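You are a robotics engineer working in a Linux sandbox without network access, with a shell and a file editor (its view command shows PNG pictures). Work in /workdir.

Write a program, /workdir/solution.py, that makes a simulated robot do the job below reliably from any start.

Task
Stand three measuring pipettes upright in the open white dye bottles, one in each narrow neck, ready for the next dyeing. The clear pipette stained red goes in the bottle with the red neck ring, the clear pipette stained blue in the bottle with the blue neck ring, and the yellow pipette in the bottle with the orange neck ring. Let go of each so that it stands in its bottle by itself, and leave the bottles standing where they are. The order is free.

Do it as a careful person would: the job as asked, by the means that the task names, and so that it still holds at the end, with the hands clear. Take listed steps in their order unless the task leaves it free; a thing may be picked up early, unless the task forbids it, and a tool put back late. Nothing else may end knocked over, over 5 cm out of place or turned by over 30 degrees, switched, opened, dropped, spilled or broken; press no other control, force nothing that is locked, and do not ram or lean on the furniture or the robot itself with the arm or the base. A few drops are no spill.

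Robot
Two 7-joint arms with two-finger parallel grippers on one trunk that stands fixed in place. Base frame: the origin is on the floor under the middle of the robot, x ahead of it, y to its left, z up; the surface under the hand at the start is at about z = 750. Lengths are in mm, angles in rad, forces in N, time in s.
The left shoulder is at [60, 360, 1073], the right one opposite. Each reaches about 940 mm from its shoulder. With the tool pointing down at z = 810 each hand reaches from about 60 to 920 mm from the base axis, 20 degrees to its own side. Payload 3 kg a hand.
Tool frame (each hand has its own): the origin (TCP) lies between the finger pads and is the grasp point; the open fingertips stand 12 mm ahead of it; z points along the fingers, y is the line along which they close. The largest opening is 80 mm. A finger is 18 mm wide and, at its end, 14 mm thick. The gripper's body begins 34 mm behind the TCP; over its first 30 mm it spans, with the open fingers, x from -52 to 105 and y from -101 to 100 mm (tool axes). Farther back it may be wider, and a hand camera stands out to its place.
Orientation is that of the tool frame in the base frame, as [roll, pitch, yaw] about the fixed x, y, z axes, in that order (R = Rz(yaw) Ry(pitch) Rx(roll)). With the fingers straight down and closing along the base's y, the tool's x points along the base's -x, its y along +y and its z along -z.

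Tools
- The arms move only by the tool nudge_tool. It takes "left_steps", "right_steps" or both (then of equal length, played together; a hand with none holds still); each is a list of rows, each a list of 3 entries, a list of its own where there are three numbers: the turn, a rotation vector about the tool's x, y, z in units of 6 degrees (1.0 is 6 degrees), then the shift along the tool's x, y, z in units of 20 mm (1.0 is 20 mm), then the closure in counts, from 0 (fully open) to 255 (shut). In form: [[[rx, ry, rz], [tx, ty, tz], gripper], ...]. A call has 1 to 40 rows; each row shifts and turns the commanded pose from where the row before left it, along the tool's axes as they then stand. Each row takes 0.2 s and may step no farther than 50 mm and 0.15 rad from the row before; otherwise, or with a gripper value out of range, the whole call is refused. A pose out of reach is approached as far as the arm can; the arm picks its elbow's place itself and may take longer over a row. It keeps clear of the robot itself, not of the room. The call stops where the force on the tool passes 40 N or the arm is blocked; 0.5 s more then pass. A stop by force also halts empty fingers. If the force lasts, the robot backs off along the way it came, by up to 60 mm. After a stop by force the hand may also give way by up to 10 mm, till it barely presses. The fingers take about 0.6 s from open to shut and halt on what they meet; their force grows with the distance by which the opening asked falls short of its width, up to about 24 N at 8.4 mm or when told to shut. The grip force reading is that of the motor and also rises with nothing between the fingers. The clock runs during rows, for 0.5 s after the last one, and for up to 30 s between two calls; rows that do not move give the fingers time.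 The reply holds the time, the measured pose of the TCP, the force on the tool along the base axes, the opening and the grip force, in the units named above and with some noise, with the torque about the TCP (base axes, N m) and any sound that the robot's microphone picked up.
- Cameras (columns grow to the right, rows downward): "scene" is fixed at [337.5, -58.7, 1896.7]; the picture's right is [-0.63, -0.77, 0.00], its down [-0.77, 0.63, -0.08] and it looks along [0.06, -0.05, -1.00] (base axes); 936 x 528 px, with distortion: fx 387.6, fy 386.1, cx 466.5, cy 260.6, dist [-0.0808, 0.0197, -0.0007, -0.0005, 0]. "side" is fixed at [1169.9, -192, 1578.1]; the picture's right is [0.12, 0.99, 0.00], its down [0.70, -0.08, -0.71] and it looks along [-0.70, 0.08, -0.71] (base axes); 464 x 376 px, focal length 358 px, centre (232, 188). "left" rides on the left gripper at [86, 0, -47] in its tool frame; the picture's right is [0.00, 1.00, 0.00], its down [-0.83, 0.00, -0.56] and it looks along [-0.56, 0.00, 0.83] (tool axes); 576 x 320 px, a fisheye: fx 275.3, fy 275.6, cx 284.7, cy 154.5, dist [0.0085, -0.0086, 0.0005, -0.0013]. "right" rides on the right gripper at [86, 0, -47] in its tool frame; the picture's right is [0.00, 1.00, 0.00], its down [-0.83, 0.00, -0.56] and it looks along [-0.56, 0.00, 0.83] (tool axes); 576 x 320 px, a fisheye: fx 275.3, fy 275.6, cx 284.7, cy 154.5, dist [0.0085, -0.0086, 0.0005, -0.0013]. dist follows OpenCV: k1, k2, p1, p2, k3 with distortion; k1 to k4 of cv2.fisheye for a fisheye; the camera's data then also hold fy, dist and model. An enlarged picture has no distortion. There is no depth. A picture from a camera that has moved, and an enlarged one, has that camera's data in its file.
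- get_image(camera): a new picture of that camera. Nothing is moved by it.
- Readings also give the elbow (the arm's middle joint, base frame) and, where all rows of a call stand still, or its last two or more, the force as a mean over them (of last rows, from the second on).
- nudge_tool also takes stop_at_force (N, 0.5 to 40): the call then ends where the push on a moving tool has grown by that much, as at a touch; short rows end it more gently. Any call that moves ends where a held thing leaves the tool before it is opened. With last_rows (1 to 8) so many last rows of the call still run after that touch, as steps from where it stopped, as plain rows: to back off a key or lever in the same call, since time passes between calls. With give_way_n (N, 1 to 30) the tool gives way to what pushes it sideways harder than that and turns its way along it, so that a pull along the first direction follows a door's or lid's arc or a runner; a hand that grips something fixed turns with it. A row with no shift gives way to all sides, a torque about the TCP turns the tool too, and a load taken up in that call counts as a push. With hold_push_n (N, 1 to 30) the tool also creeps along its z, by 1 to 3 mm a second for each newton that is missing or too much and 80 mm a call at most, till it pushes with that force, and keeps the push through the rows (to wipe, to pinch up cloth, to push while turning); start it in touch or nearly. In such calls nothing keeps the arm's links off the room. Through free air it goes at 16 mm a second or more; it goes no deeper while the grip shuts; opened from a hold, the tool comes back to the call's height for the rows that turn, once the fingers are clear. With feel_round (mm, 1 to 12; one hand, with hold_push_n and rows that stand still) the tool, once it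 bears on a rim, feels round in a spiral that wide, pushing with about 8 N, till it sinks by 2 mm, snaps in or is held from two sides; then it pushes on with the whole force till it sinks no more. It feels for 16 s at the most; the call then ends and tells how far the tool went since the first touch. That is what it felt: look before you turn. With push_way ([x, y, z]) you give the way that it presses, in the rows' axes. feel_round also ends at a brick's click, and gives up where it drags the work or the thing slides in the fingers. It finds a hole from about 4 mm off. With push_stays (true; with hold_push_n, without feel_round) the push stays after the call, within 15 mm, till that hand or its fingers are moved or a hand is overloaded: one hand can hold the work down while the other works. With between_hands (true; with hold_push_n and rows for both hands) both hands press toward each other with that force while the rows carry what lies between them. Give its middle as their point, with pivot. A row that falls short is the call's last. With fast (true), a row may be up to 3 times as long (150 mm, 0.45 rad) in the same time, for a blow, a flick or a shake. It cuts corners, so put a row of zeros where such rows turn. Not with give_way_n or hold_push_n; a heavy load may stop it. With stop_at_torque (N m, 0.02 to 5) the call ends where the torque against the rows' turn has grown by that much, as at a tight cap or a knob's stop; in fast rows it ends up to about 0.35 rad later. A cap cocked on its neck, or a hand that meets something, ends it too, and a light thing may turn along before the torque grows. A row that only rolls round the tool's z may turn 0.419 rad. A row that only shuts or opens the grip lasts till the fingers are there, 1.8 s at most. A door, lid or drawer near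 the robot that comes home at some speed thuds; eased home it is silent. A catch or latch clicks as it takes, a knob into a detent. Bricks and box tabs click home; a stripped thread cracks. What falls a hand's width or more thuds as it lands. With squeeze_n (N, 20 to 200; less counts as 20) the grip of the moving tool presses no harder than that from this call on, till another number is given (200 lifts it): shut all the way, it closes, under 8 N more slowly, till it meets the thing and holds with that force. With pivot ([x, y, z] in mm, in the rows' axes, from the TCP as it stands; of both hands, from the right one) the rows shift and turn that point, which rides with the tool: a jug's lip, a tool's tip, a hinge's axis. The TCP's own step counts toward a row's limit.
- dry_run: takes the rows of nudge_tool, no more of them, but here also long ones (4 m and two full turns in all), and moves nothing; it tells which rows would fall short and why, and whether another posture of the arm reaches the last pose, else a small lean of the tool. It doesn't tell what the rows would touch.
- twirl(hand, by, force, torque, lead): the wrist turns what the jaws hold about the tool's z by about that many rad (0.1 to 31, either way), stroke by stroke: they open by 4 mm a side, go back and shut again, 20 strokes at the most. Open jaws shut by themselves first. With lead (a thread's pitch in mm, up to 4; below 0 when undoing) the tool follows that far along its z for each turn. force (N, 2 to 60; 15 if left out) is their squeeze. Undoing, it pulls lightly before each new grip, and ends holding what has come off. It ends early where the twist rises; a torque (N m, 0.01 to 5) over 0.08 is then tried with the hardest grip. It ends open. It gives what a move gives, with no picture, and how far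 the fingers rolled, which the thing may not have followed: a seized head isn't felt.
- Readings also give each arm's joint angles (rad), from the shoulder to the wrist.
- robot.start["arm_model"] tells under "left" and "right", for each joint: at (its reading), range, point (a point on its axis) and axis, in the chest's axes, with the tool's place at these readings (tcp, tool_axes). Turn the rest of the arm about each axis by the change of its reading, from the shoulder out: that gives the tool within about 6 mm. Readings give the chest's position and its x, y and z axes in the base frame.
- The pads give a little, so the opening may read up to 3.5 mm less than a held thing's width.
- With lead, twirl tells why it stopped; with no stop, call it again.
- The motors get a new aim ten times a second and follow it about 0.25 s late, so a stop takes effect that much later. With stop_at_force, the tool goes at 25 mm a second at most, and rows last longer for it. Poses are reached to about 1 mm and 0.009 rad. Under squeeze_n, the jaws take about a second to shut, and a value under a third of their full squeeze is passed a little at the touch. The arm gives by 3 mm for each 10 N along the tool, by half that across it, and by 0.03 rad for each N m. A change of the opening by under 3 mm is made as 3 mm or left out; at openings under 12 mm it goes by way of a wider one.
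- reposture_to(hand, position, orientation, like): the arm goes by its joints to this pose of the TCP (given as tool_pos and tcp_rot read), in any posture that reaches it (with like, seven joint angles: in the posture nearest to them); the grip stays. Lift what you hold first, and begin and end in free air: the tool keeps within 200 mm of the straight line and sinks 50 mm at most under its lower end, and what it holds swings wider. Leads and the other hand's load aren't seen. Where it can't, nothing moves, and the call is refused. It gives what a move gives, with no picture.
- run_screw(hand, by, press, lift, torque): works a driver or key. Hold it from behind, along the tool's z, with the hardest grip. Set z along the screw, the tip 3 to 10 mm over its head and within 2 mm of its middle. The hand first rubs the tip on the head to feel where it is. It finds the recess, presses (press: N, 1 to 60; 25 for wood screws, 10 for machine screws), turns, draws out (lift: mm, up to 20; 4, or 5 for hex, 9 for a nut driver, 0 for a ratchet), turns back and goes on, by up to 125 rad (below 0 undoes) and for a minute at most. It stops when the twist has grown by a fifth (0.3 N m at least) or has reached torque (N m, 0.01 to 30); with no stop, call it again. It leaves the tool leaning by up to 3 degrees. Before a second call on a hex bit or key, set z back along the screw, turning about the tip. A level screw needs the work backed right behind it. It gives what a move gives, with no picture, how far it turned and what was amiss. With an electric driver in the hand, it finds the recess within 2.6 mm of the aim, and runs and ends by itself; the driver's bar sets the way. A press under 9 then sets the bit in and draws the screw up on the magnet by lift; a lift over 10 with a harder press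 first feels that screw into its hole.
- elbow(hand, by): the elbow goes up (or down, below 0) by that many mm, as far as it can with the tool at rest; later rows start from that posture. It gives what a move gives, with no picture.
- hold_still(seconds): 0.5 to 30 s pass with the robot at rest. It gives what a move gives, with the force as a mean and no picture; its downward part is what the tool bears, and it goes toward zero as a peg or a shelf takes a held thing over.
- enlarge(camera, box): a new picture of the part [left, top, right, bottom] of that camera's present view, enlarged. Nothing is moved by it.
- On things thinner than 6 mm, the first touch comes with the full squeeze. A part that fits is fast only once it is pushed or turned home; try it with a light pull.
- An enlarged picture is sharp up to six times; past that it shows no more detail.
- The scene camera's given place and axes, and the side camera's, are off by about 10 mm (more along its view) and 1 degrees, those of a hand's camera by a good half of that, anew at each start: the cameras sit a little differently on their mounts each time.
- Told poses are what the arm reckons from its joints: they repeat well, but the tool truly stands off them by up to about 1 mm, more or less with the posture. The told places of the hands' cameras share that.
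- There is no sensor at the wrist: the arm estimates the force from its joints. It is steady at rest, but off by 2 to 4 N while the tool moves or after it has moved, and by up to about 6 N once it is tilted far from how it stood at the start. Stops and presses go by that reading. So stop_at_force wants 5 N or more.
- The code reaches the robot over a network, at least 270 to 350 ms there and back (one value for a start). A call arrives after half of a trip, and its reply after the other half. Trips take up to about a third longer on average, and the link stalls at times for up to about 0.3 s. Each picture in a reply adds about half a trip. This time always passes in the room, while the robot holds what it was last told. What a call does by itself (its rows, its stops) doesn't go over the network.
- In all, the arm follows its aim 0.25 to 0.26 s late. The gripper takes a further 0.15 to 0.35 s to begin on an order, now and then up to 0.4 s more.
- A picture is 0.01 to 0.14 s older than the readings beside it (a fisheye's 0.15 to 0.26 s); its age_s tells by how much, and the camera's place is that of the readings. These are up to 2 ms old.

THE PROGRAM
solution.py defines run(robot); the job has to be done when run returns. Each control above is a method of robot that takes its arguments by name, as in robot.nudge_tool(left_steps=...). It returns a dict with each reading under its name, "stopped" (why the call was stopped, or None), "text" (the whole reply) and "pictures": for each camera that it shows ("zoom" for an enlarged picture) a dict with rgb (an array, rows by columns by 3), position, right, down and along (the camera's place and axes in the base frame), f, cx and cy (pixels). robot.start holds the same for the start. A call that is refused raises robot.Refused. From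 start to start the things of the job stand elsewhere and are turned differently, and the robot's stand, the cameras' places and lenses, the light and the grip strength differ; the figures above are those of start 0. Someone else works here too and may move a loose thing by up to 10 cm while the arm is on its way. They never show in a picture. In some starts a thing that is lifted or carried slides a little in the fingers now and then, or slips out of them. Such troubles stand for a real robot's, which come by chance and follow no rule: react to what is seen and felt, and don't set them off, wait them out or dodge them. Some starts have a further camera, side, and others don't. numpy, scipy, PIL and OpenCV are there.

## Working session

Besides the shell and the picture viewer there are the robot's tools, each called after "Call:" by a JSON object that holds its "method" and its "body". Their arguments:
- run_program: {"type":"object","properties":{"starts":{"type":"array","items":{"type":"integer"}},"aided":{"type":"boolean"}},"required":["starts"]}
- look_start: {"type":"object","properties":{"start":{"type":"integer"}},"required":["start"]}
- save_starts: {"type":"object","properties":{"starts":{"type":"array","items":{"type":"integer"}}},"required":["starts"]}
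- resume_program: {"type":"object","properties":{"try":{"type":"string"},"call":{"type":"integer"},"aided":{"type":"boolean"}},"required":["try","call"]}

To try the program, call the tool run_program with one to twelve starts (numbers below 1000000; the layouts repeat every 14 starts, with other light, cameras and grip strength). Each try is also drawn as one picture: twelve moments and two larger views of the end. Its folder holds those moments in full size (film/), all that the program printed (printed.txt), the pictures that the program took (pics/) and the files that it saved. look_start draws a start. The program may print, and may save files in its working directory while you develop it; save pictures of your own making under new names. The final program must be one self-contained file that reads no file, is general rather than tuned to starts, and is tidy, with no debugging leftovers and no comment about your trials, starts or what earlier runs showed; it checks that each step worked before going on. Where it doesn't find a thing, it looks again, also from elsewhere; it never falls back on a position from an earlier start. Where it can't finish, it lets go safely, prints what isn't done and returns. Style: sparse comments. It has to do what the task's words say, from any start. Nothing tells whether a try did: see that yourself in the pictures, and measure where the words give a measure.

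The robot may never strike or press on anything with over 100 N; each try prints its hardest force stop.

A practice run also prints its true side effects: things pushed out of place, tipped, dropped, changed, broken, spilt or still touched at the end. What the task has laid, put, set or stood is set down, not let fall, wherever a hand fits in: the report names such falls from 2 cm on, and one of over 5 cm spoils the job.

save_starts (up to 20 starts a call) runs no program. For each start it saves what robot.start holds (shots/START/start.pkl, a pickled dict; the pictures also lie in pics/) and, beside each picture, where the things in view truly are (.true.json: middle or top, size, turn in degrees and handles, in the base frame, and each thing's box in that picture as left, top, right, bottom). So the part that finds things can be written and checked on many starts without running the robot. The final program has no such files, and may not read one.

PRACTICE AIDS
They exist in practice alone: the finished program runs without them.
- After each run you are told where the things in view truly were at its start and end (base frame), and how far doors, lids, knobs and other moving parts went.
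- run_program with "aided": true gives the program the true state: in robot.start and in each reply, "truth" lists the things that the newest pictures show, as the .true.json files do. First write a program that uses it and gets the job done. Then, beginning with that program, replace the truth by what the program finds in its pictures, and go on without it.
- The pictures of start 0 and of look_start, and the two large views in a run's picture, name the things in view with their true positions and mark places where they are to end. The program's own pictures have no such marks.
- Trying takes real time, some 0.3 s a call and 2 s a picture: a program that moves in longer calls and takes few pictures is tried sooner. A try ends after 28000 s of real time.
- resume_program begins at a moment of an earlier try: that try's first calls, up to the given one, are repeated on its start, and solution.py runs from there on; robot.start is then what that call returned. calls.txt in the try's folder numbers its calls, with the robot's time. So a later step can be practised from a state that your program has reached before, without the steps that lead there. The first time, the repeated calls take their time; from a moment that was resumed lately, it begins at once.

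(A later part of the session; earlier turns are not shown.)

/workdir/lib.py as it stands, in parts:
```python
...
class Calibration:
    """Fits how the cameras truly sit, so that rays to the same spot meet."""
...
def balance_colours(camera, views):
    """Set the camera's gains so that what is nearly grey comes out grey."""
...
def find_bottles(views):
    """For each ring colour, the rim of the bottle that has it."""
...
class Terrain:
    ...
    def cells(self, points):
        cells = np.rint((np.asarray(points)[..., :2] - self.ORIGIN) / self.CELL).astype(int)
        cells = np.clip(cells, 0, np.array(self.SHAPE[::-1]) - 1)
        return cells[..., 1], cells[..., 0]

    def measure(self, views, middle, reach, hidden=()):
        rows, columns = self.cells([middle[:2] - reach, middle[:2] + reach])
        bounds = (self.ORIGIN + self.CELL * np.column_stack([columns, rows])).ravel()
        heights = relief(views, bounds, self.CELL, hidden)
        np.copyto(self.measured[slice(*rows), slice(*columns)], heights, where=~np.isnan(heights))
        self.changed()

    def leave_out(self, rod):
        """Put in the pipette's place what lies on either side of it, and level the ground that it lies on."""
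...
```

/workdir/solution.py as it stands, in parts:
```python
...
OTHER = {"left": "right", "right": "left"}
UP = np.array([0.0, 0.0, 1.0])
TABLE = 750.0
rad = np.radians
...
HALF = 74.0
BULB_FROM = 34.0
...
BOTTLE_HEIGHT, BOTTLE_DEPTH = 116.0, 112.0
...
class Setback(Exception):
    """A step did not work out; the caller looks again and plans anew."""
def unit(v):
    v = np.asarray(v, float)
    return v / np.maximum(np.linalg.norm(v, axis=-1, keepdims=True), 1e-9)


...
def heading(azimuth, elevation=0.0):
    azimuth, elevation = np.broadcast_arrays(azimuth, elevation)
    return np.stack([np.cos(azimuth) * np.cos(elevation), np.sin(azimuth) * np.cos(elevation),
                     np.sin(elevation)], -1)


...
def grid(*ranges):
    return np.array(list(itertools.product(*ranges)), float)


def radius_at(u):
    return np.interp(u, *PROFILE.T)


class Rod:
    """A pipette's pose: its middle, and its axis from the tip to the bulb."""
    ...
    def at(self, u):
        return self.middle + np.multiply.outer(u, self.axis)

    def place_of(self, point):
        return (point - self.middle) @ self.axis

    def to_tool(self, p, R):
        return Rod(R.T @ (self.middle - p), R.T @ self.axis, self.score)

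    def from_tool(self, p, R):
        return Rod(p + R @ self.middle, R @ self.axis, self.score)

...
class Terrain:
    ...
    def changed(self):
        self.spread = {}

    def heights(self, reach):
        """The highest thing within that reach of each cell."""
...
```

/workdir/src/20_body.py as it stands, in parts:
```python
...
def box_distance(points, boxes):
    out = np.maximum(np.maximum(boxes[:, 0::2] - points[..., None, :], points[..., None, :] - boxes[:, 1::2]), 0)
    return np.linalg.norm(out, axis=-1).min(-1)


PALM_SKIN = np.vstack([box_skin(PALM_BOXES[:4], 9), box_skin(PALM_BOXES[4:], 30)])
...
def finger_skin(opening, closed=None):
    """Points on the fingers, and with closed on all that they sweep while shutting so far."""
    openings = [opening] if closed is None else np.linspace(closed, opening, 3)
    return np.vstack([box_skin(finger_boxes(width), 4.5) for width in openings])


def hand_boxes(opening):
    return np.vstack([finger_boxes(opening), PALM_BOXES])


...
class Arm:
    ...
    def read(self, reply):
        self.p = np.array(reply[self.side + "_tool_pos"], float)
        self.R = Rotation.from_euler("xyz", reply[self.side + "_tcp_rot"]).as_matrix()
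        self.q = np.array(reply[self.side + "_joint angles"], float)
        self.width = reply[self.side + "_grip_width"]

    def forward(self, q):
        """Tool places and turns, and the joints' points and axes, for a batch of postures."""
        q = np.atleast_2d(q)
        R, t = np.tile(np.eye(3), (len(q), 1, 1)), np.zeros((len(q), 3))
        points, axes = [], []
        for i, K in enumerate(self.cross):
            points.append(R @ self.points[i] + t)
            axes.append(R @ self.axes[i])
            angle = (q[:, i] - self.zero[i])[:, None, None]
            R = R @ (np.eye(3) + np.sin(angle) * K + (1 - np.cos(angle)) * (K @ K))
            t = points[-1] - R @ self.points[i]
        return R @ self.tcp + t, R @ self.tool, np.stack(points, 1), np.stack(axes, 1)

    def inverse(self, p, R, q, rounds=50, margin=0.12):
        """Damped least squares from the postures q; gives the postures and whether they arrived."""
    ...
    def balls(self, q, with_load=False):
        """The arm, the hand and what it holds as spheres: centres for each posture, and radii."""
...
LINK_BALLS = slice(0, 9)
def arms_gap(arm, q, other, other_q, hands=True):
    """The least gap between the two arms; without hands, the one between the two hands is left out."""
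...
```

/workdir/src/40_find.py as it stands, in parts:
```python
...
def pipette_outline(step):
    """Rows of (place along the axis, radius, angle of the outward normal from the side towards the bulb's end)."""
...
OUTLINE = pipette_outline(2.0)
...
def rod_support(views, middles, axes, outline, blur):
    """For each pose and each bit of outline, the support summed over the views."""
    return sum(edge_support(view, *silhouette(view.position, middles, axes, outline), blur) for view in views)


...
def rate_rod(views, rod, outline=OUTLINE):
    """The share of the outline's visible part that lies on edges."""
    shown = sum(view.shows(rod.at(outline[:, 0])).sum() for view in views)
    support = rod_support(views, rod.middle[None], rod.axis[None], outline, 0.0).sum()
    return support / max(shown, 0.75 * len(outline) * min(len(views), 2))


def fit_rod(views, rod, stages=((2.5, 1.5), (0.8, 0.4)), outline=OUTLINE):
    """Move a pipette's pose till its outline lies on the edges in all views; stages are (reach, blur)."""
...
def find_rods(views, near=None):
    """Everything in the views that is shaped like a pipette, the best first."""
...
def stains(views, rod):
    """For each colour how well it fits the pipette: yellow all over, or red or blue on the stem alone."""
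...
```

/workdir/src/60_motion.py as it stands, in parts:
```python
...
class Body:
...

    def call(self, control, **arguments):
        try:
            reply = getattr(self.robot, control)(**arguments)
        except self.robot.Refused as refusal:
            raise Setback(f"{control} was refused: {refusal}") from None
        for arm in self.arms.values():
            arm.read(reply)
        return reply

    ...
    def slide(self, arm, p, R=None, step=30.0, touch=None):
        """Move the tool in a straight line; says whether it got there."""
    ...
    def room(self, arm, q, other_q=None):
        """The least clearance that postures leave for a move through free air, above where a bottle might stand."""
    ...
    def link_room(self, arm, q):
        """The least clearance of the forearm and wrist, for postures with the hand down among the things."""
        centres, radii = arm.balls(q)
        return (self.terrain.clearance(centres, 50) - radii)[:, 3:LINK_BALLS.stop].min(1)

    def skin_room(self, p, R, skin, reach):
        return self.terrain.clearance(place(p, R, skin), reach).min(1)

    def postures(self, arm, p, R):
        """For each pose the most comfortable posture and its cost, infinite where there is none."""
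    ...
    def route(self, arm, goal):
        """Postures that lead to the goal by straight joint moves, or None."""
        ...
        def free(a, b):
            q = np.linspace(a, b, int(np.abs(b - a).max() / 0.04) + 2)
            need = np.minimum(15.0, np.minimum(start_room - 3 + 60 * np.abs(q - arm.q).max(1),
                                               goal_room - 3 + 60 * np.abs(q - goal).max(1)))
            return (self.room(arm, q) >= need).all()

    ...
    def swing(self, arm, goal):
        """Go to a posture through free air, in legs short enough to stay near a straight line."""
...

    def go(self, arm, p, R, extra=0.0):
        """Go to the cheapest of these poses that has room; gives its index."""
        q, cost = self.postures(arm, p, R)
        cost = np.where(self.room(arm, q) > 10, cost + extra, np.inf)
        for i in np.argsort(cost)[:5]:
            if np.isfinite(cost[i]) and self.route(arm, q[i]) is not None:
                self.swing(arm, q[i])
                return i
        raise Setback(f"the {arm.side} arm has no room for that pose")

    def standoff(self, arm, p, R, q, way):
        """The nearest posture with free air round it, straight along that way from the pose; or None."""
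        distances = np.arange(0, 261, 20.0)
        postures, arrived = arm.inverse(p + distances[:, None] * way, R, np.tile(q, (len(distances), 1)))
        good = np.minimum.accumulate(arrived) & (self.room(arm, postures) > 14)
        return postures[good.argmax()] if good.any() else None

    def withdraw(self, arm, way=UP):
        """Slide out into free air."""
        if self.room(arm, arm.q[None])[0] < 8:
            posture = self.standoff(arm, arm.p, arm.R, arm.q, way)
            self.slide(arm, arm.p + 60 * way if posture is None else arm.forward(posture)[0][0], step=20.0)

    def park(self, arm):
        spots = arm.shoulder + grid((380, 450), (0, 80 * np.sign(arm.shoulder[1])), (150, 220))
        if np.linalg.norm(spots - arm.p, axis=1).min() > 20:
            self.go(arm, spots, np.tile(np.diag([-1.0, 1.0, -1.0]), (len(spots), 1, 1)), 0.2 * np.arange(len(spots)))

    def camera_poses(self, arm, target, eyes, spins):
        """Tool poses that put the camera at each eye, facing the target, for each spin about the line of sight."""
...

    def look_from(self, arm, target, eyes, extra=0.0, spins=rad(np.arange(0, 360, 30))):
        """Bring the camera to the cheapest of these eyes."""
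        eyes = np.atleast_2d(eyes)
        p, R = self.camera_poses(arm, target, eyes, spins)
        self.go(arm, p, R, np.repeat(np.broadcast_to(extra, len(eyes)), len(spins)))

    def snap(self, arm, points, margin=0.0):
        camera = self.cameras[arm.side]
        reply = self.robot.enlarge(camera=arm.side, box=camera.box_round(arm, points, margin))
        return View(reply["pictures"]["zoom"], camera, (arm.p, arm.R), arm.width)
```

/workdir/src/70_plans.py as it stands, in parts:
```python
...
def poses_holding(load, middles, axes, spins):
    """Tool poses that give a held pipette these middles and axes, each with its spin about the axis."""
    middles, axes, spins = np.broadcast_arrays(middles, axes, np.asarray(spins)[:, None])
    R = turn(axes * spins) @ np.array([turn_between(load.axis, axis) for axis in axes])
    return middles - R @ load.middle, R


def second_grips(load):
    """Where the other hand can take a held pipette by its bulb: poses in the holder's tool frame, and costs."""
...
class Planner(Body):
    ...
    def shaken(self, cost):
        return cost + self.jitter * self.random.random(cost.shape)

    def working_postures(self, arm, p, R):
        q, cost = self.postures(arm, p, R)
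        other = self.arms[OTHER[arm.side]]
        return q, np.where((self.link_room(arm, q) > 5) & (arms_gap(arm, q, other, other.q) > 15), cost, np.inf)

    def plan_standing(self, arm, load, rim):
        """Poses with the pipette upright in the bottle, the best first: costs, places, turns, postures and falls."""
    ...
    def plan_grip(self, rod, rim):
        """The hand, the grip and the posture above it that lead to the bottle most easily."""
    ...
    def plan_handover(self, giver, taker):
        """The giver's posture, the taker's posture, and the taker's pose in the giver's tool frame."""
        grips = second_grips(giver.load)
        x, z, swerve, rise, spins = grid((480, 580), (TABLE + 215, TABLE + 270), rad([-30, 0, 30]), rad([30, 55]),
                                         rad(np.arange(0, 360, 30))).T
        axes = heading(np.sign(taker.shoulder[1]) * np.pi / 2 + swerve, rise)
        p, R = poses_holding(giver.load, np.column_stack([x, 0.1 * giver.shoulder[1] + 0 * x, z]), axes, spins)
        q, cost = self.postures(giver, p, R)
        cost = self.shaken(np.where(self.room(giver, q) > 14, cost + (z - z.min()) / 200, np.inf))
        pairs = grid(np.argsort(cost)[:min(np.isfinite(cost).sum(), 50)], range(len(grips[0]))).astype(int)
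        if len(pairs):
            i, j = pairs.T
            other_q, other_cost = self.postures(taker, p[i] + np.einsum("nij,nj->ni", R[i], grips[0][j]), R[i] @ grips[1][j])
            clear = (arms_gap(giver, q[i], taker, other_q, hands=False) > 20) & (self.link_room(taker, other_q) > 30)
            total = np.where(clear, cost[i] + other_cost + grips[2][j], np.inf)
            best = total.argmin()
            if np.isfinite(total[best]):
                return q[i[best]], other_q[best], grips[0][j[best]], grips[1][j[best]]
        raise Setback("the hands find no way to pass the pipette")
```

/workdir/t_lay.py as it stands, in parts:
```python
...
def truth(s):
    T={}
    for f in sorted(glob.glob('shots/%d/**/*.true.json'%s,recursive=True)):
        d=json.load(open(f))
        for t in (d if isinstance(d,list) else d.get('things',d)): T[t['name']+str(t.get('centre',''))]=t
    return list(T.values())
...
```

```bash
cd /workdir && cat > src/43_held.py <<'EOF'


# ---------------------------------------------------------------- a pipette in the fingers or in a bottle

def free_part(outline, load):
    """The rows of an outline that the fingers neither hide nor squeeze."""
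    u, pinch = outline[:, 0], load.place_of(np.zeros(3))
    return outline[(np.abs(u - pinch) > 15) & ((pinch < BULB_FROM) | (u < BULB_FROM - 6))]


def fit_load(views, arm):
    """The pose in the tool frame of the pipette that the hand holds, searched round the one expected."""
    load = arm.load
    pinch, square = load.place_of(np.zeros(3)), unit(np.cross([0.0, 1.0, 0.0], load.axis))
    outline = free_part(pipette_outline(5.0), load)
    pitch, yaw, lift, shift = grid(rad(np.arange(-30, 31, 1.5)), rad(np.arange(-9, 10, 1.5)),
                                   np.arange(-8, 9, 2), (-2.5, 0, 2.5)).T[..., None]
    axes = unit(load.axis + np.tan(pitch) * square + np.tan(yaw) * [0, 1, 0])
    middles = load.at(pinch) + lift * square + shift * [0, 1, 0] - pinch * axes
    doubt = (0.25 * np.abs(pitch) + 0.5 * np.abs(yaw) + 0.008 * np.abs(lift))[:, 0]

    def support(middles, axes, outline, blur):
        return rod_support(views, arm.p + middles @ arm.R.T, axes @ arm.R.T, outline, blur).mean(1)

    best = (support(middles, axes, outline, 1.2) * (1 - doubt)).argmax()
    outline, slides = free_part(OUTLINE, load), np.arange(-30, 31.0)[:, None]
    middles, axes = middles[best] + slides * axes[best], np.tile(axes[best], (len(slides), 1))
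    best = (support(middles, axes, outline, 0.8) * (1 - 0.003 * np.abs(slides[:, 0]))).argmax()
    rod = Rod(middles[best], axes[best]).from_tool(arm.p, arm.R)
    return fit_rod(views, rod, ((1.2, 0.8), (0.6, 0.4)), outline).to_tool(arm.p, arm.R)


def fit_standing(views, rim):
    """The best fit of a pipette that leans in the bottle, by its bulb above the rim."""
    outline = OUTLINE[OUTLINE[:, 0] > BOTTLE_DEPTH - HALF + 2]
    x, y, lean_x, lean_y, z = grid(*[np.arange(-6, 7, 1.5)] * 2, *[np.linspace(-0.2, 0.2, 5)] * 2, (-1, 2, 5, 8)).T
    axes = unit(np.column_stack([lean_x, lean_y, np.ones(len(x))]))
    middles = rim + np.column_stack([x, y, z]) + (HALF - BOTTLE_DEPTH) * axes
    best = (rod_support(views, middles, axes, outline, 0.8) @ np.where(outline[:, 0] == CAP, 2.5, 1.0)).argmax()
    return fit_rod(views, Rod(middles[best], axes[best]), ((0.8, 0.4),), outline)
EOF
cat > src/75_look.py <<'EOF'


# ---------------------------------------------------------------- looking for things

# For the left hand, mirrored for the right: x and y of the spot looked at, azimuth, tilt and spin of the camera.
SURVEY = ((420, 230, 0, 5, 0), (430, 20, 90, 15, 60), (780, 30, 0, 25, 20), (780, 290, 0, 25, -30),
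          (600, 170, 180, 25, 120))


def sight_blocked(arm, eyes, points):
    """For each eye the share of the points that this arm hides."""
    lines = points[:, None] + np.linspace(0.03, 1, 30)[:, None] * (eyes[:, None, None] - points[:, None])
    centres, radii = arm.balls(arm.q[None])
    links = np.linalg.norm(lines[..., None, :] - centres[0, LINK_BALLS], axis=-1) - radii[LINK_BALLS]
    gaps = np.minimum(box_distance((lines - arm.p) @ arm.R, hand_boxes(arm.width)), links.min(-1))
    return (gaps.min(2) < 4).mean(1)


class Observer(Planner):
    """Keeps what the hands' cameras have shown: the bottles, the terrain and the likely places of the pipettes."""

    def __init__(self, robot):
        super().__init__(robot)
        self.calibration = Calibration(list(self.cameras.values()))
        self.sightings = {colour: [] for colour in BOTTLE_FOR}
        self.surveys = 0

    def free_arms(self, point):
        """The empty hands, the one nearer to the point first."""
        arms = [arm for arm in self.arms.values() if not arm.load]
        return sorted(arms, key=lambda arm: np.linalg.norm(arm.shoulder - point))

    def survey(self):
        """Look over the whole table, each time from somewhat different places."""
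        views, spread = [], min(self.surveys, 1)
        self.surveys += 1
        for arm in self.free_arms(-UP):
            self.park(self.other(arm))
            mirror = np.sign(arm.shoulder[1])
            for row in SURVEY:
                x, y, azimuth, tilt, spin = row + spread * self.random.normal(0, (50, 50, 40, 5, 10))
                target = np.array([x, mirror * y, TABLE + 20])
                eyes = target - np.outer((440, 490), heading(rad(-mirror * azimuth), rad(tilt - 90)))
                spins = rad(-mirror * (spin + np.array([0, -15, 15, -40, 40])))
                if self.look_from(arm, target, eyes, np.array([0.0, 2.0]), spins):
                    views.append(self.snap(arm, target, 230))
            balance_colours(self.cameras[arm.side], views)
        self.calibration.add(views)
        self.terrain.bottles.update(find_bottles(views))
        rods = find_rods(views)
        self.sightings = {colour: stained(views, rods, colour, 0.25)[:2] for colour in BOTTLE_FOR}
        self.terrain.work = [rods[0].middle for rods in self.sightings.values() if rods]
        self.terrain.measure(views, np.array([640.0, 0.0]), 600)

    def note_bottles(self, views):
        """Take over the bottles' places from these views; gives the ring colours seen."""
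        known = self.terrain.bottles
        found = {ring: rim for ring, rim in find_bottles(views).items()
                 if np.linalg.norm(rim - known.get(ring, rim)) < 140}
        known.update(found)
        self.terrain.changed()
        return set(found)

    def views_round(self, target):
        """Four pictures of a spot on the table from round about it."""
        views = []
        azimuth, tilt, distance = grid(rad(np.arange(0, 360, 30)), rad([8, 20, 30]), (320, 390)).T
        sights = heading(azimuth, np.pi / 2 - tilt)
        for arm in self.free_arms(target):
            self.park(self.other(arm))
            while len(views) < 4:
                cost = self.shaken((distance - 320) / 100 + 2 * np.abs(tilt - rad(22)))
                for view in views:
                    apart = np.linalg.norm(sights - unit(view.position - target), axis=1)
                    cost = cost + np.interp(apart, (0.15, 0.25, 0.55), (50, 4, 0))
                few = np.argsort(cost)[:min((cost < 20).sum(), 36)]
                if not self.look_from(arm, target, target + (distance[:, None] * sights)[few], cost[few]):
                    break
                views.append(self.snap(arm, target, 170))
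            if len(views) >= 3:
                return views
        raise Setback("the cameras cannot get round the pipette")

    def locate(self, colour):
        """The pipette's pose from close by, with the terrain round it."""
        if not self.sightings[colour] or BOTTLE_FOR[colour] not in self.terrain.bottles:
            self.survey()
        if BOTTLE_FOR[colour] not in self.terrain.bottles:
            raise Setback(f"the bottle with the {BOTTLE_FOR[colour]} ring is not in sight")
        sightings = self.sightings[colour]
        while sightings:
            guess = sightings.pop(0)
            target = guess.at(CAP) - 50 * unit(guess.axis * [1, 1, 0])
            views = self.views_round(target)
            self.calibration.add(views)
            self.note_bottles(views)
            rods = stained(views, find_rods(views, target), colour, 0.3)
            sightings[:0] = rods[:1]
            if rods and rods[0].score > 0.42 and np.linalg.norm(rods[0].at(CAP - 50) - target) < 45:
                self.terrain.work.append(rods[0].middle)
                self.terrain.measure(views, target, 190, rods[:1])
                self.terrain.leave_out(rods[0])
                return rods[0]
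            if rods and rods[0].distance(guess) < 10:
                sightings.pop(0)
        raise Setback("the pipette is not in sight")

    def still_there(self, arm, rod):
        """Whether the hand's own camera sees the pipette where it lay."""
        view = self.snap(arm, rod.at(np.array([-HALF, HALF])), 40)
        seen = fit_rod([view], rod, ((1.0, 0.8), (0.5, 0.4)))
        return seen.score > 0.25

    def watch(self, arm, points, sideways, reserved=()):
        """Two pictures of these points from apart, best taken along sideways, with the other arm's postures kept free."""
        target = points.mean(0)
        azimuth, elevation, distance = grid(rad(np.arange(0, 360, 15)), rad([25, 38, 52]), (270, 340)).T
        sights = heading(azimuth, elevation)
        eyes = target + distance[:, None] * sights
        cost = (6 * sight_blocked(self.other(arm), eyes, points) + elevation + (distance - 270) / 200
                + np.maximum(np.linalg.norm(eyes - arm.shoulder, axis=1) - 650, 0) / 100)
        cost, extra = self.shaken(cost), 2 * (1 - np.abs(sights @ sideways))
        views = []
        for _ in range(2):
            order = np.argsort(cost + extra)
            if not any(self.look_from(arm, target, eyes[few], (cost + extra)[few], reserved=reserved)
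                       for few in (order[:36], order[36:100])):
                raise Setback(f"the {arm.side} camera finds no place to watch from")
            views.append(self.snap(arm, points, 60))
            apart = np.linalg.norm(np.cross(sights, unit(views[0].position - target)), axis=1)
            extra = extra / 2 + np.interp(apart, (0.25, 0.45, 0.75), (20, 3, 0))
        return views

    def measure_load(self, arm, views):
        """Find how the pipette sits in the fingers; gives how far its ends are from where they were thought."""
        self.check_hold(arm)
        ends = arm.held().at(np.array([-HALF, HALF]))
        load = fit_load(views + [self.snap(arm, ends, 40)], arm)
        if load.score < 0.2:
            raise Setback("the pipette does not show clearly in the fingers")
        shift, arm.load = load.distance(arm.load), load
        return shift

    def check_hold(self, arm):
        if not arm.holds():
            raise Setback("the pipette is not in the fingers")

    def stands(self, colour):
        """Whether the pictures show a bulb rising from this pipette's bottle."""
        ring = BOTTLE_FOR[colour]
        rim = self.terrain.bottles[ring]
        arm = self.free_arms(rim)[0]
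        self.park(self.other(arm))
        views = self.watch(arm, rim + np.outer((-20, 0, 20, 40), UP), np.zeros(3))
        return ring in self.note_bottles(views) and fit_standing(views, self.terrain.bottles[ring]).score > 0.4
EOF
cat > src/80_job.py <<'EOF'


# ---------------------------------------------------------------- the job

class Job(Observer):
    def pick(self, colour):
        """Take the pipette from where it lies; gives the hand that holds it."""
        rod = self.locate(colour)
        for arm in self.arms.values():
            self.park(arm)
        arm, grip, posture = self.plan_grip(rod, self.terrain.bottles[BOTTLE_FOR[colour]])
        self.grip(arm, grip.opening)
        self.swing(arm, posture)
        if not self.slide(arm, grip.p - APPROACH * grip.inward, grip.R, touch=TOUCH):
            raise Setback("the hand met something on its way down")
        if not self.still_there(arm, rod):
            raise Setback("the pipette has moved")
        beyond = 2.5 * grip.inward * (rod.at(BULB)[2] < TABLE + 13)
        if not self.slide(arm, grip.p + beyond, grip.R, step=2.0, touch=TOUCH):
            if (grip.p - arm.p) @ grip.inward > 3.5:
                raise Setback("the fingers met something beside the pipette")
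            self.slide(arm, arm.p - 0.5 * grip.inward, grip.R)
        self.grip(arm, 0)
        self.check_hold(arm)
        arm.load = grip.load
        self.withdraw(arm)
        self.check_hold(arm)
        return arm

    def hand_over(self, giver):
        """Pass a pipette held by its stem to the other hand, which takes the bulb; gives that hand."""
        taker = self.other(giver)
        self.park(taker)
        self.swing(giver, self.plan_handover(giver, taker))
        self.check_hold(giver)
        self.measure_load(giver, self.watch(taker, giver.held().at(np.arange(-50, 71, 20)), giver.R[:, 1]))
        p, R, posture = self.plan_taking(giver, taker)
        self.grip(taker, TAKING_OPENING)
        self.swing(taker, posture)
        try:
            self.slide(taker, p - 50 * R[:, 2], R, touch=TOUCH)
            if self.measure_load(giver, [self.snap(taker, giver.held().at(np.array([0, HALF])), 40)]) > 5:
                raise Setback("the pipette has shifted in the fingers")
            if not self.slide(taker, p, R, touch=TOUCH):
                raise Setback("the hands met")
            self.grip(taker, 0)
            self.check_hold(taker)
        except Setback:
            self.grip(taker, TAKING_OPENING)
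            self.withdraw(taker, -R[:, 2])
            raise
        taker.load, giver.load = giver.held().to_tool(taker.p, taker.R), None
        self.grip(giver, 34.0)
        self.withdraw(giver, -giver.R[:, 2])
        self.park(giver)
        self.check_hold(taker)
        return taker

    def aim(self, arm, ring):
        """Hold the pipette upright over the neck, as seen by the other hand; gives how far it is to be lowered."""
        watcher = self.other(arm)
        for _ in range(4):
            rim = self.terrain.bottles[ring]
            cost, p, R, q, fall = (part[0] for part in self.plan_standing(arm, arm.load, rim))
            if not np.isfinite(cost):
                self.park(watcher)
                cost, p, R, q, fall = (part[0] for part in self.plan_standing(arm, arm.load, rim))
            if not np.isfinite(cost):
                raise Setback("the hand has no room at the bottle")
            depth = BOTTLE_DEPTH + HOVER - fall
            if np.linalg.norm(arm.p - p - depth * UP) < 40 and np.trace(arm.R.T @ R) > 2.85:
                self.slide(arm, p + depth * UP, R)
            else:
                self.park(watcher)
                self.swing(arm, arm.inverse(p + depth * UP, R, q[None])[0][0])
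            self.check_hold(arm)
            path = arm.inverse(np.array([p, p - RETREAT * R[:, 2], p + depth / 2 * UP]), R, np.tile(q, (3, 1)))[0]
            views = self.watch(watcher, rim + np.outer((-10, 0, 20, 45, 70, 95), UP), R[:, 1], path)
            self.measure_load(arm, views)
            if ring not in self.note_bottles(views):
                self.survey()
                continue
            rim, rod = self.terrain.bottles[ring], arm.held()
            misses = rod.at(np.array([-HALF, BULB_FROM])) - rim
            if np.linalg.norm(misses[:, :2], axis=1).max() < 2.5 and misses[0, 2] > 8:
                return misses[0, 2] + BOTTLE_DEPTH - 2 - fall
        raise Setback("the pipette does not come to rest over the neck")

    def stand(self, arm, colour):
        """Lower the held pipette into its bottle and let go."""
        ring = BOTTLE_FOR[colour]
        depth = self.aim(arm, ring)
        rim, bottom = self.terrain.bottles[ring], arm.p - depth * UP
        if not self.slide(arm, arm.p - (arm.held().at(-HALF)[2] - rim[2] - 2) * UP, touch=TOUCH):
            raise Setback("the hand met something over the bottle")
        view = self.snap(self.other(arm), rim + np.outer((-10, 95), UP), 60)
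        self.note_bottles([view])
        if self.measure_load(arm, [view]) > 5 or np.linalg.norm(self.terrain.bottles[ring] - rim) > 4:
            raise Setback("the pipette or the bottle has shifted")
        if not self.slide(arm, bottom, touch=TOUCH) and arm.p[2] - bottom[2] > 15:
            raise Setback("the pipette met something in the neck")
        self.check_hold(arm)
        self.let_go(arm, RELEASE_OPENING)
        self.slide(arm, arm.p - RETREAT * arm.R[:, 2], step=15.0)
        self.terrain.filled.add(ring)
        self.terrain.changed()
        self.withdraw(arm)

    def let_go(self, arm, opening):
        self.grip(arm, opening)
        arm.load = None

    def put_down(self, arm):
        """Lay the held pipette on a free part of the table."""
        self.park(self.other(arm))
        p, R, posture = self.plan_laying(arm)
        self.swing(arm, posture)
        self.slide(arm, p, R, touch=TOUCH)
        rod = arm.held()
        self.let_go(arm, 30.0)
        self.withdraw(arm)
        return rod

    def recover(self):
        """Bring both hands into free air, and open those that have lost their hold."""
        for arm in self.arms.values():
            if arm.opening == 0 and not (arm.load and arm.holds()):
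                self.let_go(arm, 30.0)
            self.withdraw(arm)

    def holder(self):
        return next((arm for arm in self.arms.values() if arm.load), None)

    def place(self, colour):
        """One attempt at a pipette, from wherever the last one ended."""
        arm = self.holder() or self.pick(colour)
        if arm.load.place_of(np.zeros(3)) < BULB_FROM + 6:
            arm = self.hand_over(arm)
        self.stand(arm, colour)

    def attempt(self, step, *arguments):
        """Run a step; after a setback clear the hands and give None."""
        try:
            return step(*arguments) or True
        except Setback as setback:
            print(f"{step.__name__} {' '.join(a for a in arguments if isinstance(a, str))}: {setback}")
            try:
                self.recover()
            except Setback as second:
                print(f"recover: {second}")

    def work(self):
        for colour in ("yellow", "red", "blue"):
            for tries in range(4):
                self.jitter = 0.7 * tries
                if self.attempt(self.place, colour):
                    print(colour, "stands:", self.stands(colour))
                    break
            if self.holder():
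                self.attempt(self.put_down, self.holder())
        for arm in self.arms.values():
            self.attempt(self.park, arm)


def run(robot):
    Job(robot).work()
EOF
python - <<'EOF'
p='/workdir/src/20_body.py'; s=open(p).read()
s=s.replace('''    def forward(self, q):''','''    def holds(self):
        return self.opening == 0 and 3.5 < self.width < 2 * radius_at(BULB) + 4

    def held(self):
        return self.load.from_tool(self.p, self.R)

    def forward(self, q):''')
open(p,'w').write(s)
p='/workdir/src/40_find.py'; s=open(p).read()
s+='''

def stained(views, rods, colour, least):
    """Those that may be the pipette of this colour, the likeliest first."""
    rated = [(rod, stains(views, rod)) for rod in rods if rod.score > least]
    rated = [(rod, fits[colour]) for rod, fits in rated if fits[colour] >= max(0.15, *fits.values())]
    return [rod for rod, fit in sorted(rated, key=lambda pair: -pair[0].score - 0.3 * pair[1])]
'''
open(p,'w').write(s)
p='/workdir/src/60_motion.py'; s=open(p).read()
s=s.replace('''    def call(self, control''','''    def other(self, arm):
        return self.arms[OTHER[arm.side]]

    def call(self, control''')
s=s.replace("        other = self.arms[OTHER[arm.side]]\n        centres","        other = self.other(arm)\n        centres")
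a=s.index('    def go(self'); b=s.index('    def standoff')
s=s[:a]+'''    def go(self, arm, p, R, extra=0.0, reserved=()):
        """Go to the cheapest of these poses that has room, also for postures reserved for the other arm."""
        q, cost = self.postures(arm, p, R)
        for other_q in (self.other(arm).q, *reserved):
            cost[self.room(arm, q, other_q) < 10] = np.inf
        for i in np.argsort(cost + extra)[:5]:
            if np.isfinite(cost[i]) and self.route(arm, q[i]) is not None:
                self.swing(arm, q[i])
                return True
        return False

'''+s[b:]
s=s.replace('''        if np.linalg.norm(spots - arm.p, axis=1).min() > 20:
            self.go(arm, spots, np.tile(np.diag([-1.0, 1.0, -1.0]), (len(spots), 1, 1)), 0.2 * np.arange(len(spots)))
''','''        if np.linalg.norm(spots - arm.p, axis=1).min() > 20:
            self.go(arm, spots, np.tile(np.diag([-1.0, 1.0, -1.0]), (len(spots), 1, 1)), 0.2 * np.arange(len(spots)))
''')
a=s.index('    def look_from'); b=s.index('    def snap')
s=s[:a]+'''    def look_from(self, arm, target, eyes, extra, spins=rad(np.arange(0, 360, 30)), reserved=()):
        """Bring the camera to the cheapest of these eyes; says whether there was one."""
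        if arm.opening < 80:
            self.grip(arm, 80.0)
        p, R = self.camera_poses(arm, target, eyes, spins)
        return len(eyes) > 0 and self.go(arm, p, R, np.repeat(extra, len(spins)), reserved)

'''+s[b:]
open(p,'w').write(s)
p='/workdir/src/70_plans.py'; s=open(p).read()
s=s.replace("other = self.arms[OTHER[arm.side]]","other = self.other(arm)")
s=s.replace('''"""The giver's posture, the taker's posture, and the taker's pose in the giver's tool frame."""''','''"""A posture in which the giver offers the bulb to the taker."""''')
s=s.replace("return q[i[best]], other_q[best], grips[0][j[best]], grips[1][j[best]]","return q[i[best]]")
s+='''
    def plan_taking(self, giver, taker):
        """The taker's pose on the bulb that is offered, and a posture in free air behind it."""
        p, R, cost = second_grips(giver.load)
        if len(cost):
            p, R = giver.p + p @ giver.R.T, giver.R @ R
            q, strain = self.postures(taker, p, R)
            clear = (arms_gap(taker, q, giver, giver.q, hands=False) > 10) & (self.link_room(taker, q) > 20)
            cost = self.shaken(np.where(clear, cost + strain, np.inf))
        for i in np.argsort(cost)[:np.isfinite(cost).sum()]:
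            posture = self.standoff(taker, p[i] - 50 * R[i, :, 2], R[i], q[i], -R[i, :, 2])
            if posture is not None and self.route(taker, posture) is not None:
                return p[i], R[i], posture
        raise Setback("the other hand does not reach the bulb")

    def plan_laying(self, arm):
        """A pose with the held pipette low over a free part of the table, and a posture in free air above it."""
        count = 1500
        known = np.column_stack([self.terrain.x.ravel(), self.terrain.y.ravel()])
        known = known[(self.terrain.heights(50).ravel() < TABLE + 9) & (known[:, 0] > self.terrain.nearest())]
        middles = np.column_stack([self.random.choice(known, count), np.full(count, TABLE)])
        azimuth, spins = self.random.uniform(0, 2 * np.pi, (2, count))
        p, R = poses_holding(arm.load, middles, heading(azimuth, rad(self.random.choice((2, 2, 10, 20), count))), spins)
        own = arm.load.at(np.arange(-HALF, HALF + 1, 4.0))
        lift = -np.min([self.skin_room(p, R, own, 10) - 4, self.skin_room(p, R, finger_skin(30, 6), 4) - 1,
                        self.skin_room(p, R, PALM_SKIN, 10) - 4], axis=0)
        flat = self.terrain.heights(20)[self.terrain.cells(place(p, R, own))].max(1) < TABLE + 9
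        few = np.argsort(np.where(flat, lift, np.inf))[:150]
        p, R = p[few] + lift[few, None] * UP, R[few]
        q, cost = self.working_postures(arm, p, R)
        cost += lift[few] / 4
        for i in np.argsort(cost)[:min(np.isfinite(cost).sum(), 20)]:
            posture = self.standoff(arm, p[i], R[i], q[i], UP)
            if posture is not None and self.route(arm, posture) is not None:
                return p[i], R[i], posture
        raise Setback("there is no free place to lay the pipette")
'''
s=s.replace("(known[:, 0] > self.terrain.nearest())","(known[:, 0] > min(rim[0] for rim in self.terrain.bottles.values()) + 80)")
open(p,'w').write(s)
EOF
cat > dev_tail.py <<'EOF'


# ================= development log
import pickle, time, traceback
LOG = []
class Spy:
    def __init__(s, robot): s.r = robot; s.truth = {}; s.t = 0; s.n = 0; s.note(robot.start)
    def note(s, r):
        s.t = r.get('t', s.t)
        for t in r.get('truth', []): s.truth[t['name'] + (str(round(t['centre'][1] / 1000)) if 0 else '')] = t
    def __getattr__(s, k):
        a = getattr(s.r, k)
        if k in ('start', 'Refused'): return a
        def f(**kw):
            r = a(**kw); s.note(r); s.n += 1; s.last = r
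            if r.get('stopped'): say('  stopped', k, str(r['stopped'])[:150])
            return r
        return f
SPY = None
NOTES = open('notes.txt', 'w')
def say(*a):
    with np.printoptions(precision=1, suppress=True, linewidth=200):
        print('[%3d %4.0fs]' % (SPY.n, SPY.t), *a, file=NOTES, flush=True)
def pack(v):
    return dict(jpg=cv2.imencode('.png', v.raw[..., ::-1])[1], f=v.f, centre=v.centre, told=v.told, told_axes=v.told_axes, tool=v.tool,
                opening=v.opening, error=v.camera.error.copy(), gains=v.camera.gains.copy(), truth=getattr(v, 'truth', None))
def keep(kind, views, **kw):
    pickle.dump(dict(kind=kind, call=SPY.n, views=[pack(v) for v in views], **kw), open('log_%03d_%s.pkl' % (SPY.n, kind), 'wb'))
def rs(r): return '%.2f m=%s a=%s' % (r.score, np.round(r.middle, 1), np.round(r.axis, 3).tolist())
def rt(r): return (r.middle, r.axis, r.score)
def wrap(owner, name, after):
    get = (lambda: owner[name]) if isinstance(owner, dict) else (lambda: getattr(owner, name))
    f = get()
    def g(*a, **k):
        t = time.process_time()
        try: r = f(*a, **k)
        except Setback as e: say(name, 'SETBACK', e); raise
        after(r, time.process_time() - t, *a, **k); return r
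    g.__name__ = name
    if isinstance(owner, dict): owner[name] = g
    else: setattr(owner, name, g)
G = globals()
wrap(Body, 'snap', lambda r, t, *a, **k: setattr(r, 'truth', SPY.last.get('truth')))
wrap(G, 'find_rods', lambda r, t, views, near=None: (keep('rods', views, near=near, rods=[rt(x) for x in r]), say('find_rods %.0fs' % t, len(views), ' | '.join('%.2f %s %s' % (x.score, x.middle.round(), np.round(list(stains(views, x).values()), 2).tolist()) for x in r[:5] if x.score > 0.22))))
wrap(G, 'find_bottles', lambda r, t, views: say('bottles', {k: v.round(1).tolist() for k, v in r.items()}))
wrap(G, 'fit_load', lambda r, t, views, arm: (keep('load', views, p=arm.p, R=arm.R, prior=rt(arm.load), load=rt(r)), say('fit_load %.1fs' % t, arm.side, rs(r), 'shift %.1f' % r.distance(arm.load), 'w %.1f' % arm.width, 'base', r.from_tool(arm.p, arm.R).middle, 'each', np.round([rate_rod([v], r.from_tool(arm.p, arm.R), free_part(OUTLINE, r)) for v in views], 2).tolist())))
wrap(G, 'fit_standing', lambda r, t, views, rim: (keep('standing', views, rim=rim, rod=rt(r)), say('fit_standing', rs(r))))
def _there(r, t, self, arm, rod):
    v = LASTVIEW[0]; keep('there', [v], rod=rt(rod)); say('still_there', r, rs(fit_rod([v], rod, ((1.0, 0.8), (0.5, 0.4)))))
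LASTVIEW = [None]
wrap(Body, 'snap', lambda r, t, *a, **k: LASTVIEW.__setitem__(0, r))
wrap(Observer, 'still_there', _there)
def _grip(r, t, self, rod, rim):
    arm, g, q = r
    say('plan_grip %.0fs' % t, arm.side, 'u=%d a=%.0f flip=%d roll=%.0f open=%.0f cost %.2f' % (g.kind[0], np.degrees(g.kind[1]), g.kind[2], np.degrees(np.arcsin(g.R[2, 1])), g.opening, g.cost), g.p, rs(rod))
wrap(Planner, 'plan_grip', _grip)
wrap(Observer, 'locate', lambda r, t, self, c: pickle.dump(dict(measured=self.terrain.measured.astype(np.float16), bottles=self.terrain.bottles, work=self.terrain.work, filled=self.terrain.filled, rod=rt(r), colour=c), open('terr_%03d.pkl' % SPY.n, 'wb')))
wrap(Body, 'slide', lambda r, t, self, arm, p, *a, **k: say('  slide', arm.side, r, arm.p, 'err', arm.p - p, 'F', SPY.last[arm.side + '_ft_force']))
wrap(Body, 'grip', lambda r, t, self, arm, o: say('  grip', arm.side, o, arm.width))
wrap(Body, 'go', lambda r, t, self, arm, *a, **k: r or say('  go failed', arm.side))
for n in ('survey', 'pick', 'hand_over', 'aim', 'stand', 'put_down', 'recover'):
    wrap(Job, n, lambda r, t, *a, n=n: say(n, 'done', *[x for x in a[1:] if isinstance(x, str)]))
_run = run
def run(robot):
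    global SPY
    SPY = Spy(robot)
    try: _run(SPY)
    except Exception: say(traceback.format_exc()); raise
    say('end')
EOF
cat > build.sh <<'EOF'
#!/bin/bash
cd /workdir
if [ "$1" = final ]; then cat src/*.py > solution.py; else cat src/*.py dev_tail.py > solution.py; fi
python -m pyflakes solution.py 2>/dev/null | head
python -c "import ast;ast.parse(open('solution.py').read())"
EOF
chmod +x build.sh; ./build.sh; python -c "import dv"
```

```text
(no output)
```

Call:
{"method": "run_program", "body": {"starts": [5], "aided": true}}

```text
start 5: the program ran to its end; ended at 286 s after 108 calls; force stops 0; side effects: none; picture: runs/010_start5/film.png
truly, at the start (base frame, mm): red-stained pipette middle [707.0, -49.0, 801.0], turned 154.0 degrees; dye bottle middle [390.0, 50.0, 808.0], turned 90.0 degrees; blue-stained pipette middle [822.0, -236.0, 800.0], turned 93.0 degrees; dye bottle middle [340.0, -100.0, 808.0], turned 90.0 degrees; yellow pipette middle [315.0, 48.0, 755.0], turned -92.0 degrees; dye bottle middle [370.0, 170.0, 808.0], turned 90.0 degrees; orange-flecked dough ball middle [575.0, -318.0, 774.0], turned 90.0 degrees; blue-patched dough ball middle [622.0, -301.0, 775.0], turned 90.0 degrees; plastic bowl middle [510.0, -360.0, 780.0], turned 90.0 degrees; orange-dotted dough ball middle [555.0, -230.0, 774.0], turned 90.0 degrees; dented dough ball middle [580.0, -429.0, 776.0], turned 90.0 degrees; split dough ball middle [621.0, -169.0, 774.0], turned 90.0 degrees; blue-striped dough ball middle [726.0, -341.0, 775.0], turned 90.0 degrees; flat-sided dough ball middle [596.0, -485.0, 773.0], turned 90.0 degrees; plastic bowl middle [485.0, 250.0, 777.0], turned 90.0 degrees; plain dough ball middle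 [655.0, -482.0, 775.0], turned 90.0 degrees
truly, at the end (base frame, mm): red-stained pipette middle [707.0, -49.0, 801.0], turned 154.0 degrees; dye bottle middle [390.0, 50.0, 808.0], turned 90.0 degrees; blue-stained pipette middle [598.0, 145.0, 755.0], turned -126.0 degrees; dye bottle middle [340.0, -100.0, 808.0], turned 90.0 degrees; yellow pipette middle [622.0, 200.0, 754.0], turned 27.0 degrees; dye bottle middle [370.0, 170.0, 808.0], turned 90.0 degrees; spray bottle trigger middle [372.0, 582.0, 975.0], turned to -0.0 degrees (shut 0.0, open 20.0); lid middle [320.0, 450.0, 861.0], turned 84.0 degrees; dye bottle middle [320.0, 450.0, 808.0], turned 84.0 degrees
truly, parts that move: spray bottle trigger turns from 0 (shut) to 20 (open) degrees: -0 at the start, -0 to -0 on the way, -0 at the end; red-stained pipette bulb slides from 0 (shut) to 6 (open) mm: -0 at the start, -0 to -0 on the way, -0 at the end; yellow pipette bulb slides from 0 (shut) to 6 (open) mm: -0 at the start, -0 to 6.1 on the way, -0 at the end; blue-stained pipette bulb slides from 0 (shut) to 6 (open) mm: -0 at the start, -0 to 6 on the way, -0 at the end; green pipette bulb slides from 0 (shut) to 6 (open) mm: -0 at the start, -0 to -0 on the way, -0 at the end
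place yellow: reposture_to was refused: it found no way there; nothing moved
place yellow: the pipette or the bottle has shifted
place yellow: the hands find no way to pass the pipette
place yellow: the hands find no way to pass the pipette
put_down : reposture_to was refused: it found no way there; nothing moved
place red: the hands find no way to pass the pipette
place red: the hands find no way to pass the pipette
place red: the hands find no way to pass the pipette
place red: the hands find no way to pass the pipette
place blue: the hand has no room at the bottle
place blue: the hand has no room at the bottle
place blue: the hand has no room at the bottle
place blue: the hand has no room at the bottle
```

```bash
cd /workdir; cut -c1-260 runs/010_start5/notes.txt; ls runs/010_start5
```

```text
[ 22   36s] bottles {'blue': [338.9, -99.9, 864.3], 'orange': [368.6, 170.3, 864.3], 'red': [388.7, 50.2, 864.2]}
[ 22   36s] find_rods 5s 10 0.66 [585. 268. 751.] [0.0, 0.0, 0.0] | 0.59 [706. -50. 798.] [0.92, 0.0, 0.0] | 0.50 [ 821. -235.  797.] [0.0, 0.8, 0.0] | 0.48 [315.  48. 752.] [0.0, 0.0, 1.0] | 0.39 [581. 288. 752.] [-0.05, 0.0, 0.0]
[ 22   36s] survey done
[ 30   70s] bottles {'red': [389.2, 50.7, 865.7], 'blue': [339.2, -99.8, 865.4]}
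[ 30   70s] find_rods 3s 4 0.66 [315.  49. 754.] [0.0, 0.0, 1.0] | 0.30 [482. -77. 746.] [0.0, 0.0, 0.0] | 0.27 [483. -86. 752.] [0.0, 0.0, 0.0] | 0.22 [316.  56. 753.] [0.0, 0.0, 0.15]
[ 31   82s] plan_grip 4s left u=56 a=75 flip=1 roll=4 open=34 cost 1.99 [312.4  -6.7 765.7] 0.66 m=[315.2  48.9 754.2] a=[-0.038, -0.999, 0.031]
[ 32   90s]   grip left 34.0 33.1
[ 34   98s]   slide left True [311.2  -5.5 789.2] err [ 0.4  0.4 -0.4] F [0.0, 0.2, -1.0]
[ 35   98s] still_there True 0.65 m=[315.6  41.9 749.9] a=[-0.035, -0.998, 0.052]
[ 36  103s]   stopped nudge_tool stopped in row 14 (left hand): the force on the tool changed by as much as was asked; the commanded pose now lies on the row's line, as far along as t
[ 36  103s]   slide left False [312.6  -6.9 765.9] err [ 0.  -0.1  2.7] F [1.4, 0.5, -0.6]
[ 37  104s]   slide left True [312.6  -6.9 766. ] err [ 0.  -0.  -0.4] F [1.3, 0.4, -0.9]
[ 38  107s]   grip left 0 6.1
[ 39  110s]   slide left True [313.2  -7.5 906.7] err [ 0.2 -0.7  0.6] F [0.1, -1.1, -1.1]
[ 39  110s] pick done yellow
[ 44  122s] go SETBACK reposture_to was refused: it found no way there; nothing moved
[ 44  122s] aim SETBACK reposture_to was refused: it found no way there; nothing moved
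[ 44  122s] stand SETBACK reposture_to was refused: it found no way there; nothing moved
[ 44  122s] recover done
[ 45  123s]   slide left True [ 378.4  167.3 1016.4] err [ 0.3 -0.4  0.1] F [0.6, -2.9, 1.9]
[ 51  132s] fit_load 0.5s left 0.59 m=[48.4  3.4 21.4] a=[-0.971, 0.002, -0.237] shift 6.0 w 6.1 base [369.8 166.4 964.1] each [0.69, 0.67, 0.23]
[ 51  132s] bottles {'orange': [369.4, 170.2, 865.9]}
[ 60  152s] fit_load 0.5s left 0.65 m=[48.9  2.4 20.6] a=[-0.972, 0.001, -0.237] shift 1.4 w 6.1 base [369.7 169.2 962.2] each [0.73, 0.8, 0.21]
[ 60  152s] bottles {'orange': [370.0, 169.2, 867.5]}
[ 60  152s] aim done orange
[ 61  155s]   slide left True [367.7 160.6 995.3] err [ 0.1 -0.2 -0.6] F [5.0, -1.2, -2.6]
[ 62  155s] bottles {'orange': [366.8, 168.6, 860.5]}
[ 63  155s] fit_load 0.3s left 0.47 m=[35.7  3.4 17.3] a=[-0.976, -0.005, -0.219] shift 13.9 w 6.1 base [368.9 169.5 956.6] each [0.63, 0.25]
[ 63  155s] stand SETBACK the pipette or the bottle has shifted
[ 63  155s] recover done
[ 64  162s] hand_over SETBACK the hands find no way to pass the pipette
[ 64  162s] recover done
[ 64  162s] hand_over SETBACK the hands find no way to pass the pipette
[ 64  162s] recover done
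[ 64  162s] put_down SETBACK reposture_to was refused: it found no way there; nothing moved
[ 64  162s] recover done
[ 64  162s] hand_over SETBACK the hands find no way to pass the pipette
[ 64  162s] recover done
[ 64  162s] hand_over SETBACK the hands find no way to pass the pipette
[ 64  162s] recover done
[ 64  162s] hand_over SETBACK the hands find no way to pass the pipette
[ 64  162s] recover done
[ 64  162s] hand_over SETBACK the hands find no way to pass the pipette
[ 64  162s] recover done
[ 68  180s]   stopped nudge_tool stopped in row 5 (left hand): the force on the tool changed by as much as was asked; the commanded pose now lies on the row's line, as far along as th
[ 68  180s]   slide left False [667.3 234.7 769.2] err [ 0.1 -0.4  2.3] F [0.5, 1.0, 1.7]
[ 69  182s]   grip left 30.0 30.2
[ 70  184s]   slide left True [667.  234.8 909.3] err [-0.2  0.1  0.1] F [0.1, -0.6, -1.2]
[ 70  184s] put_down done
[ 79  204s] bottles {}
[ 79  204s] find_rods 3s 4 0.67 [ 821. -236.  799.] [0.0, 0.82, 0.0] | 0.32 [ 939. -149.  772.] [-0.43, 0.0, 0.0] | 0.31 [ 742. -279.  796.] [0.0, -0.17, 0.0] | 0.30 [ 818. -245.  809.] [0.0, -0.06, 0.0] | 0.29 [ 766. -371.  761.] [0.0, 0.15, 0.0]
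[ 80  216s] plan_grip 3s right u=56 a=75 flip=1 roll=-12 open=34 cost 0.07 [ 817.8 -179.8  799.1] 0.67 m=[ 820.8 -235.7  799.2] a=[-0.053, 0.999, -0.002]
[ 81  223s]   grip right 34.0 33.5
[ 83  231s]   slide right True [ 812.8 -180.1  822.4] err [-0.  -0.1 -0.2] F [1.0, -0.8, 2.3]
[ 84  231s] still_there True 0.53 m=[ 822.6 -230.   791.6] a=[-0.042, 0.999, -0.02]
[ 85  235s]   slide right True [ 817.  -179.5  799.3] err [-0.8  0.3  0.2] F [2.4, -1.2, 2.2]
[ 86  238s]   grip right 0 6.5
[ 87  240s]   slide right True [ 817.9 -180.2  919.4] err [ 0.9 -0.7 -0.2] F [2.1, -0.7, 0.4]
[ 87  240s] pick done blue
[ 91  248s]   grip left 80.0 79.9
[ 97  256s] fit_load 0.5s right 0.43 m=[53.4  1.3  6.9] a=[-0.994, 0.003, -0.113] shift 18.5 w 6.5 base [345.7 -97.8 964.1] each [0.42, 0.62, 0.1]
[ 97  256s] bottles {'blue': [339.2, -98.8, 867.1]}
[ 99  264s] aim SETBACK the hand has no room at the bottle
[ 99  264s] stand SETBACK the hand has no room at the bottle
[ 99  264s] recover done
[ 99  264s] aim SETBACK the hand has no room at the bottle
[ 99  264s] stand SETBACK the hand has no room at the bottle
[ 99  264s] recover done
[ 99  264s] aim SETBACK the hand has no room at the bottle
[ 99  264s] stand SETBACK the hand has no room at the bottle
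[ 99  264s] recover done
[ 99  264s] aim SETBACK the hand has no room at the bottle
[ 99  264s] stand SETBACK the hand has no room at the bottle
[ 99  264s] recover done
[103  277s]   stopped nudge_tool stopped in row 5 (right hand): the force on the tool changed by as much as was asked; the commanded pose now lies on the row's line, as far along as t
[103  277s]   slide right False [567.6  96.7 767.9] err [ 0.3 -0.6  3.3] F [0.8, -0.8, 0.7]
[104  279s]   grip right 30.0 30.6
[105  281s]   slide right True [567.6  96.2 908.1] err [ 0.1 -0.3 -0.3] F [2.0, -0.8, -0.8]
[105  281s] put_down done
[106  286s] end
calls.txt
film
film.png
log_022_rods.pkl
log_030_rods.pkl
log_035_there.pkl
log_051_load.pkl
log_060_load.pkl
log_063_load.pkl
log_079_rods.pkl
log_084_there.pkl
log_097_load.pkl
notes.txt
pics
printed.txt
solution.py
terr_030.pkl
terr_079.pkl
```

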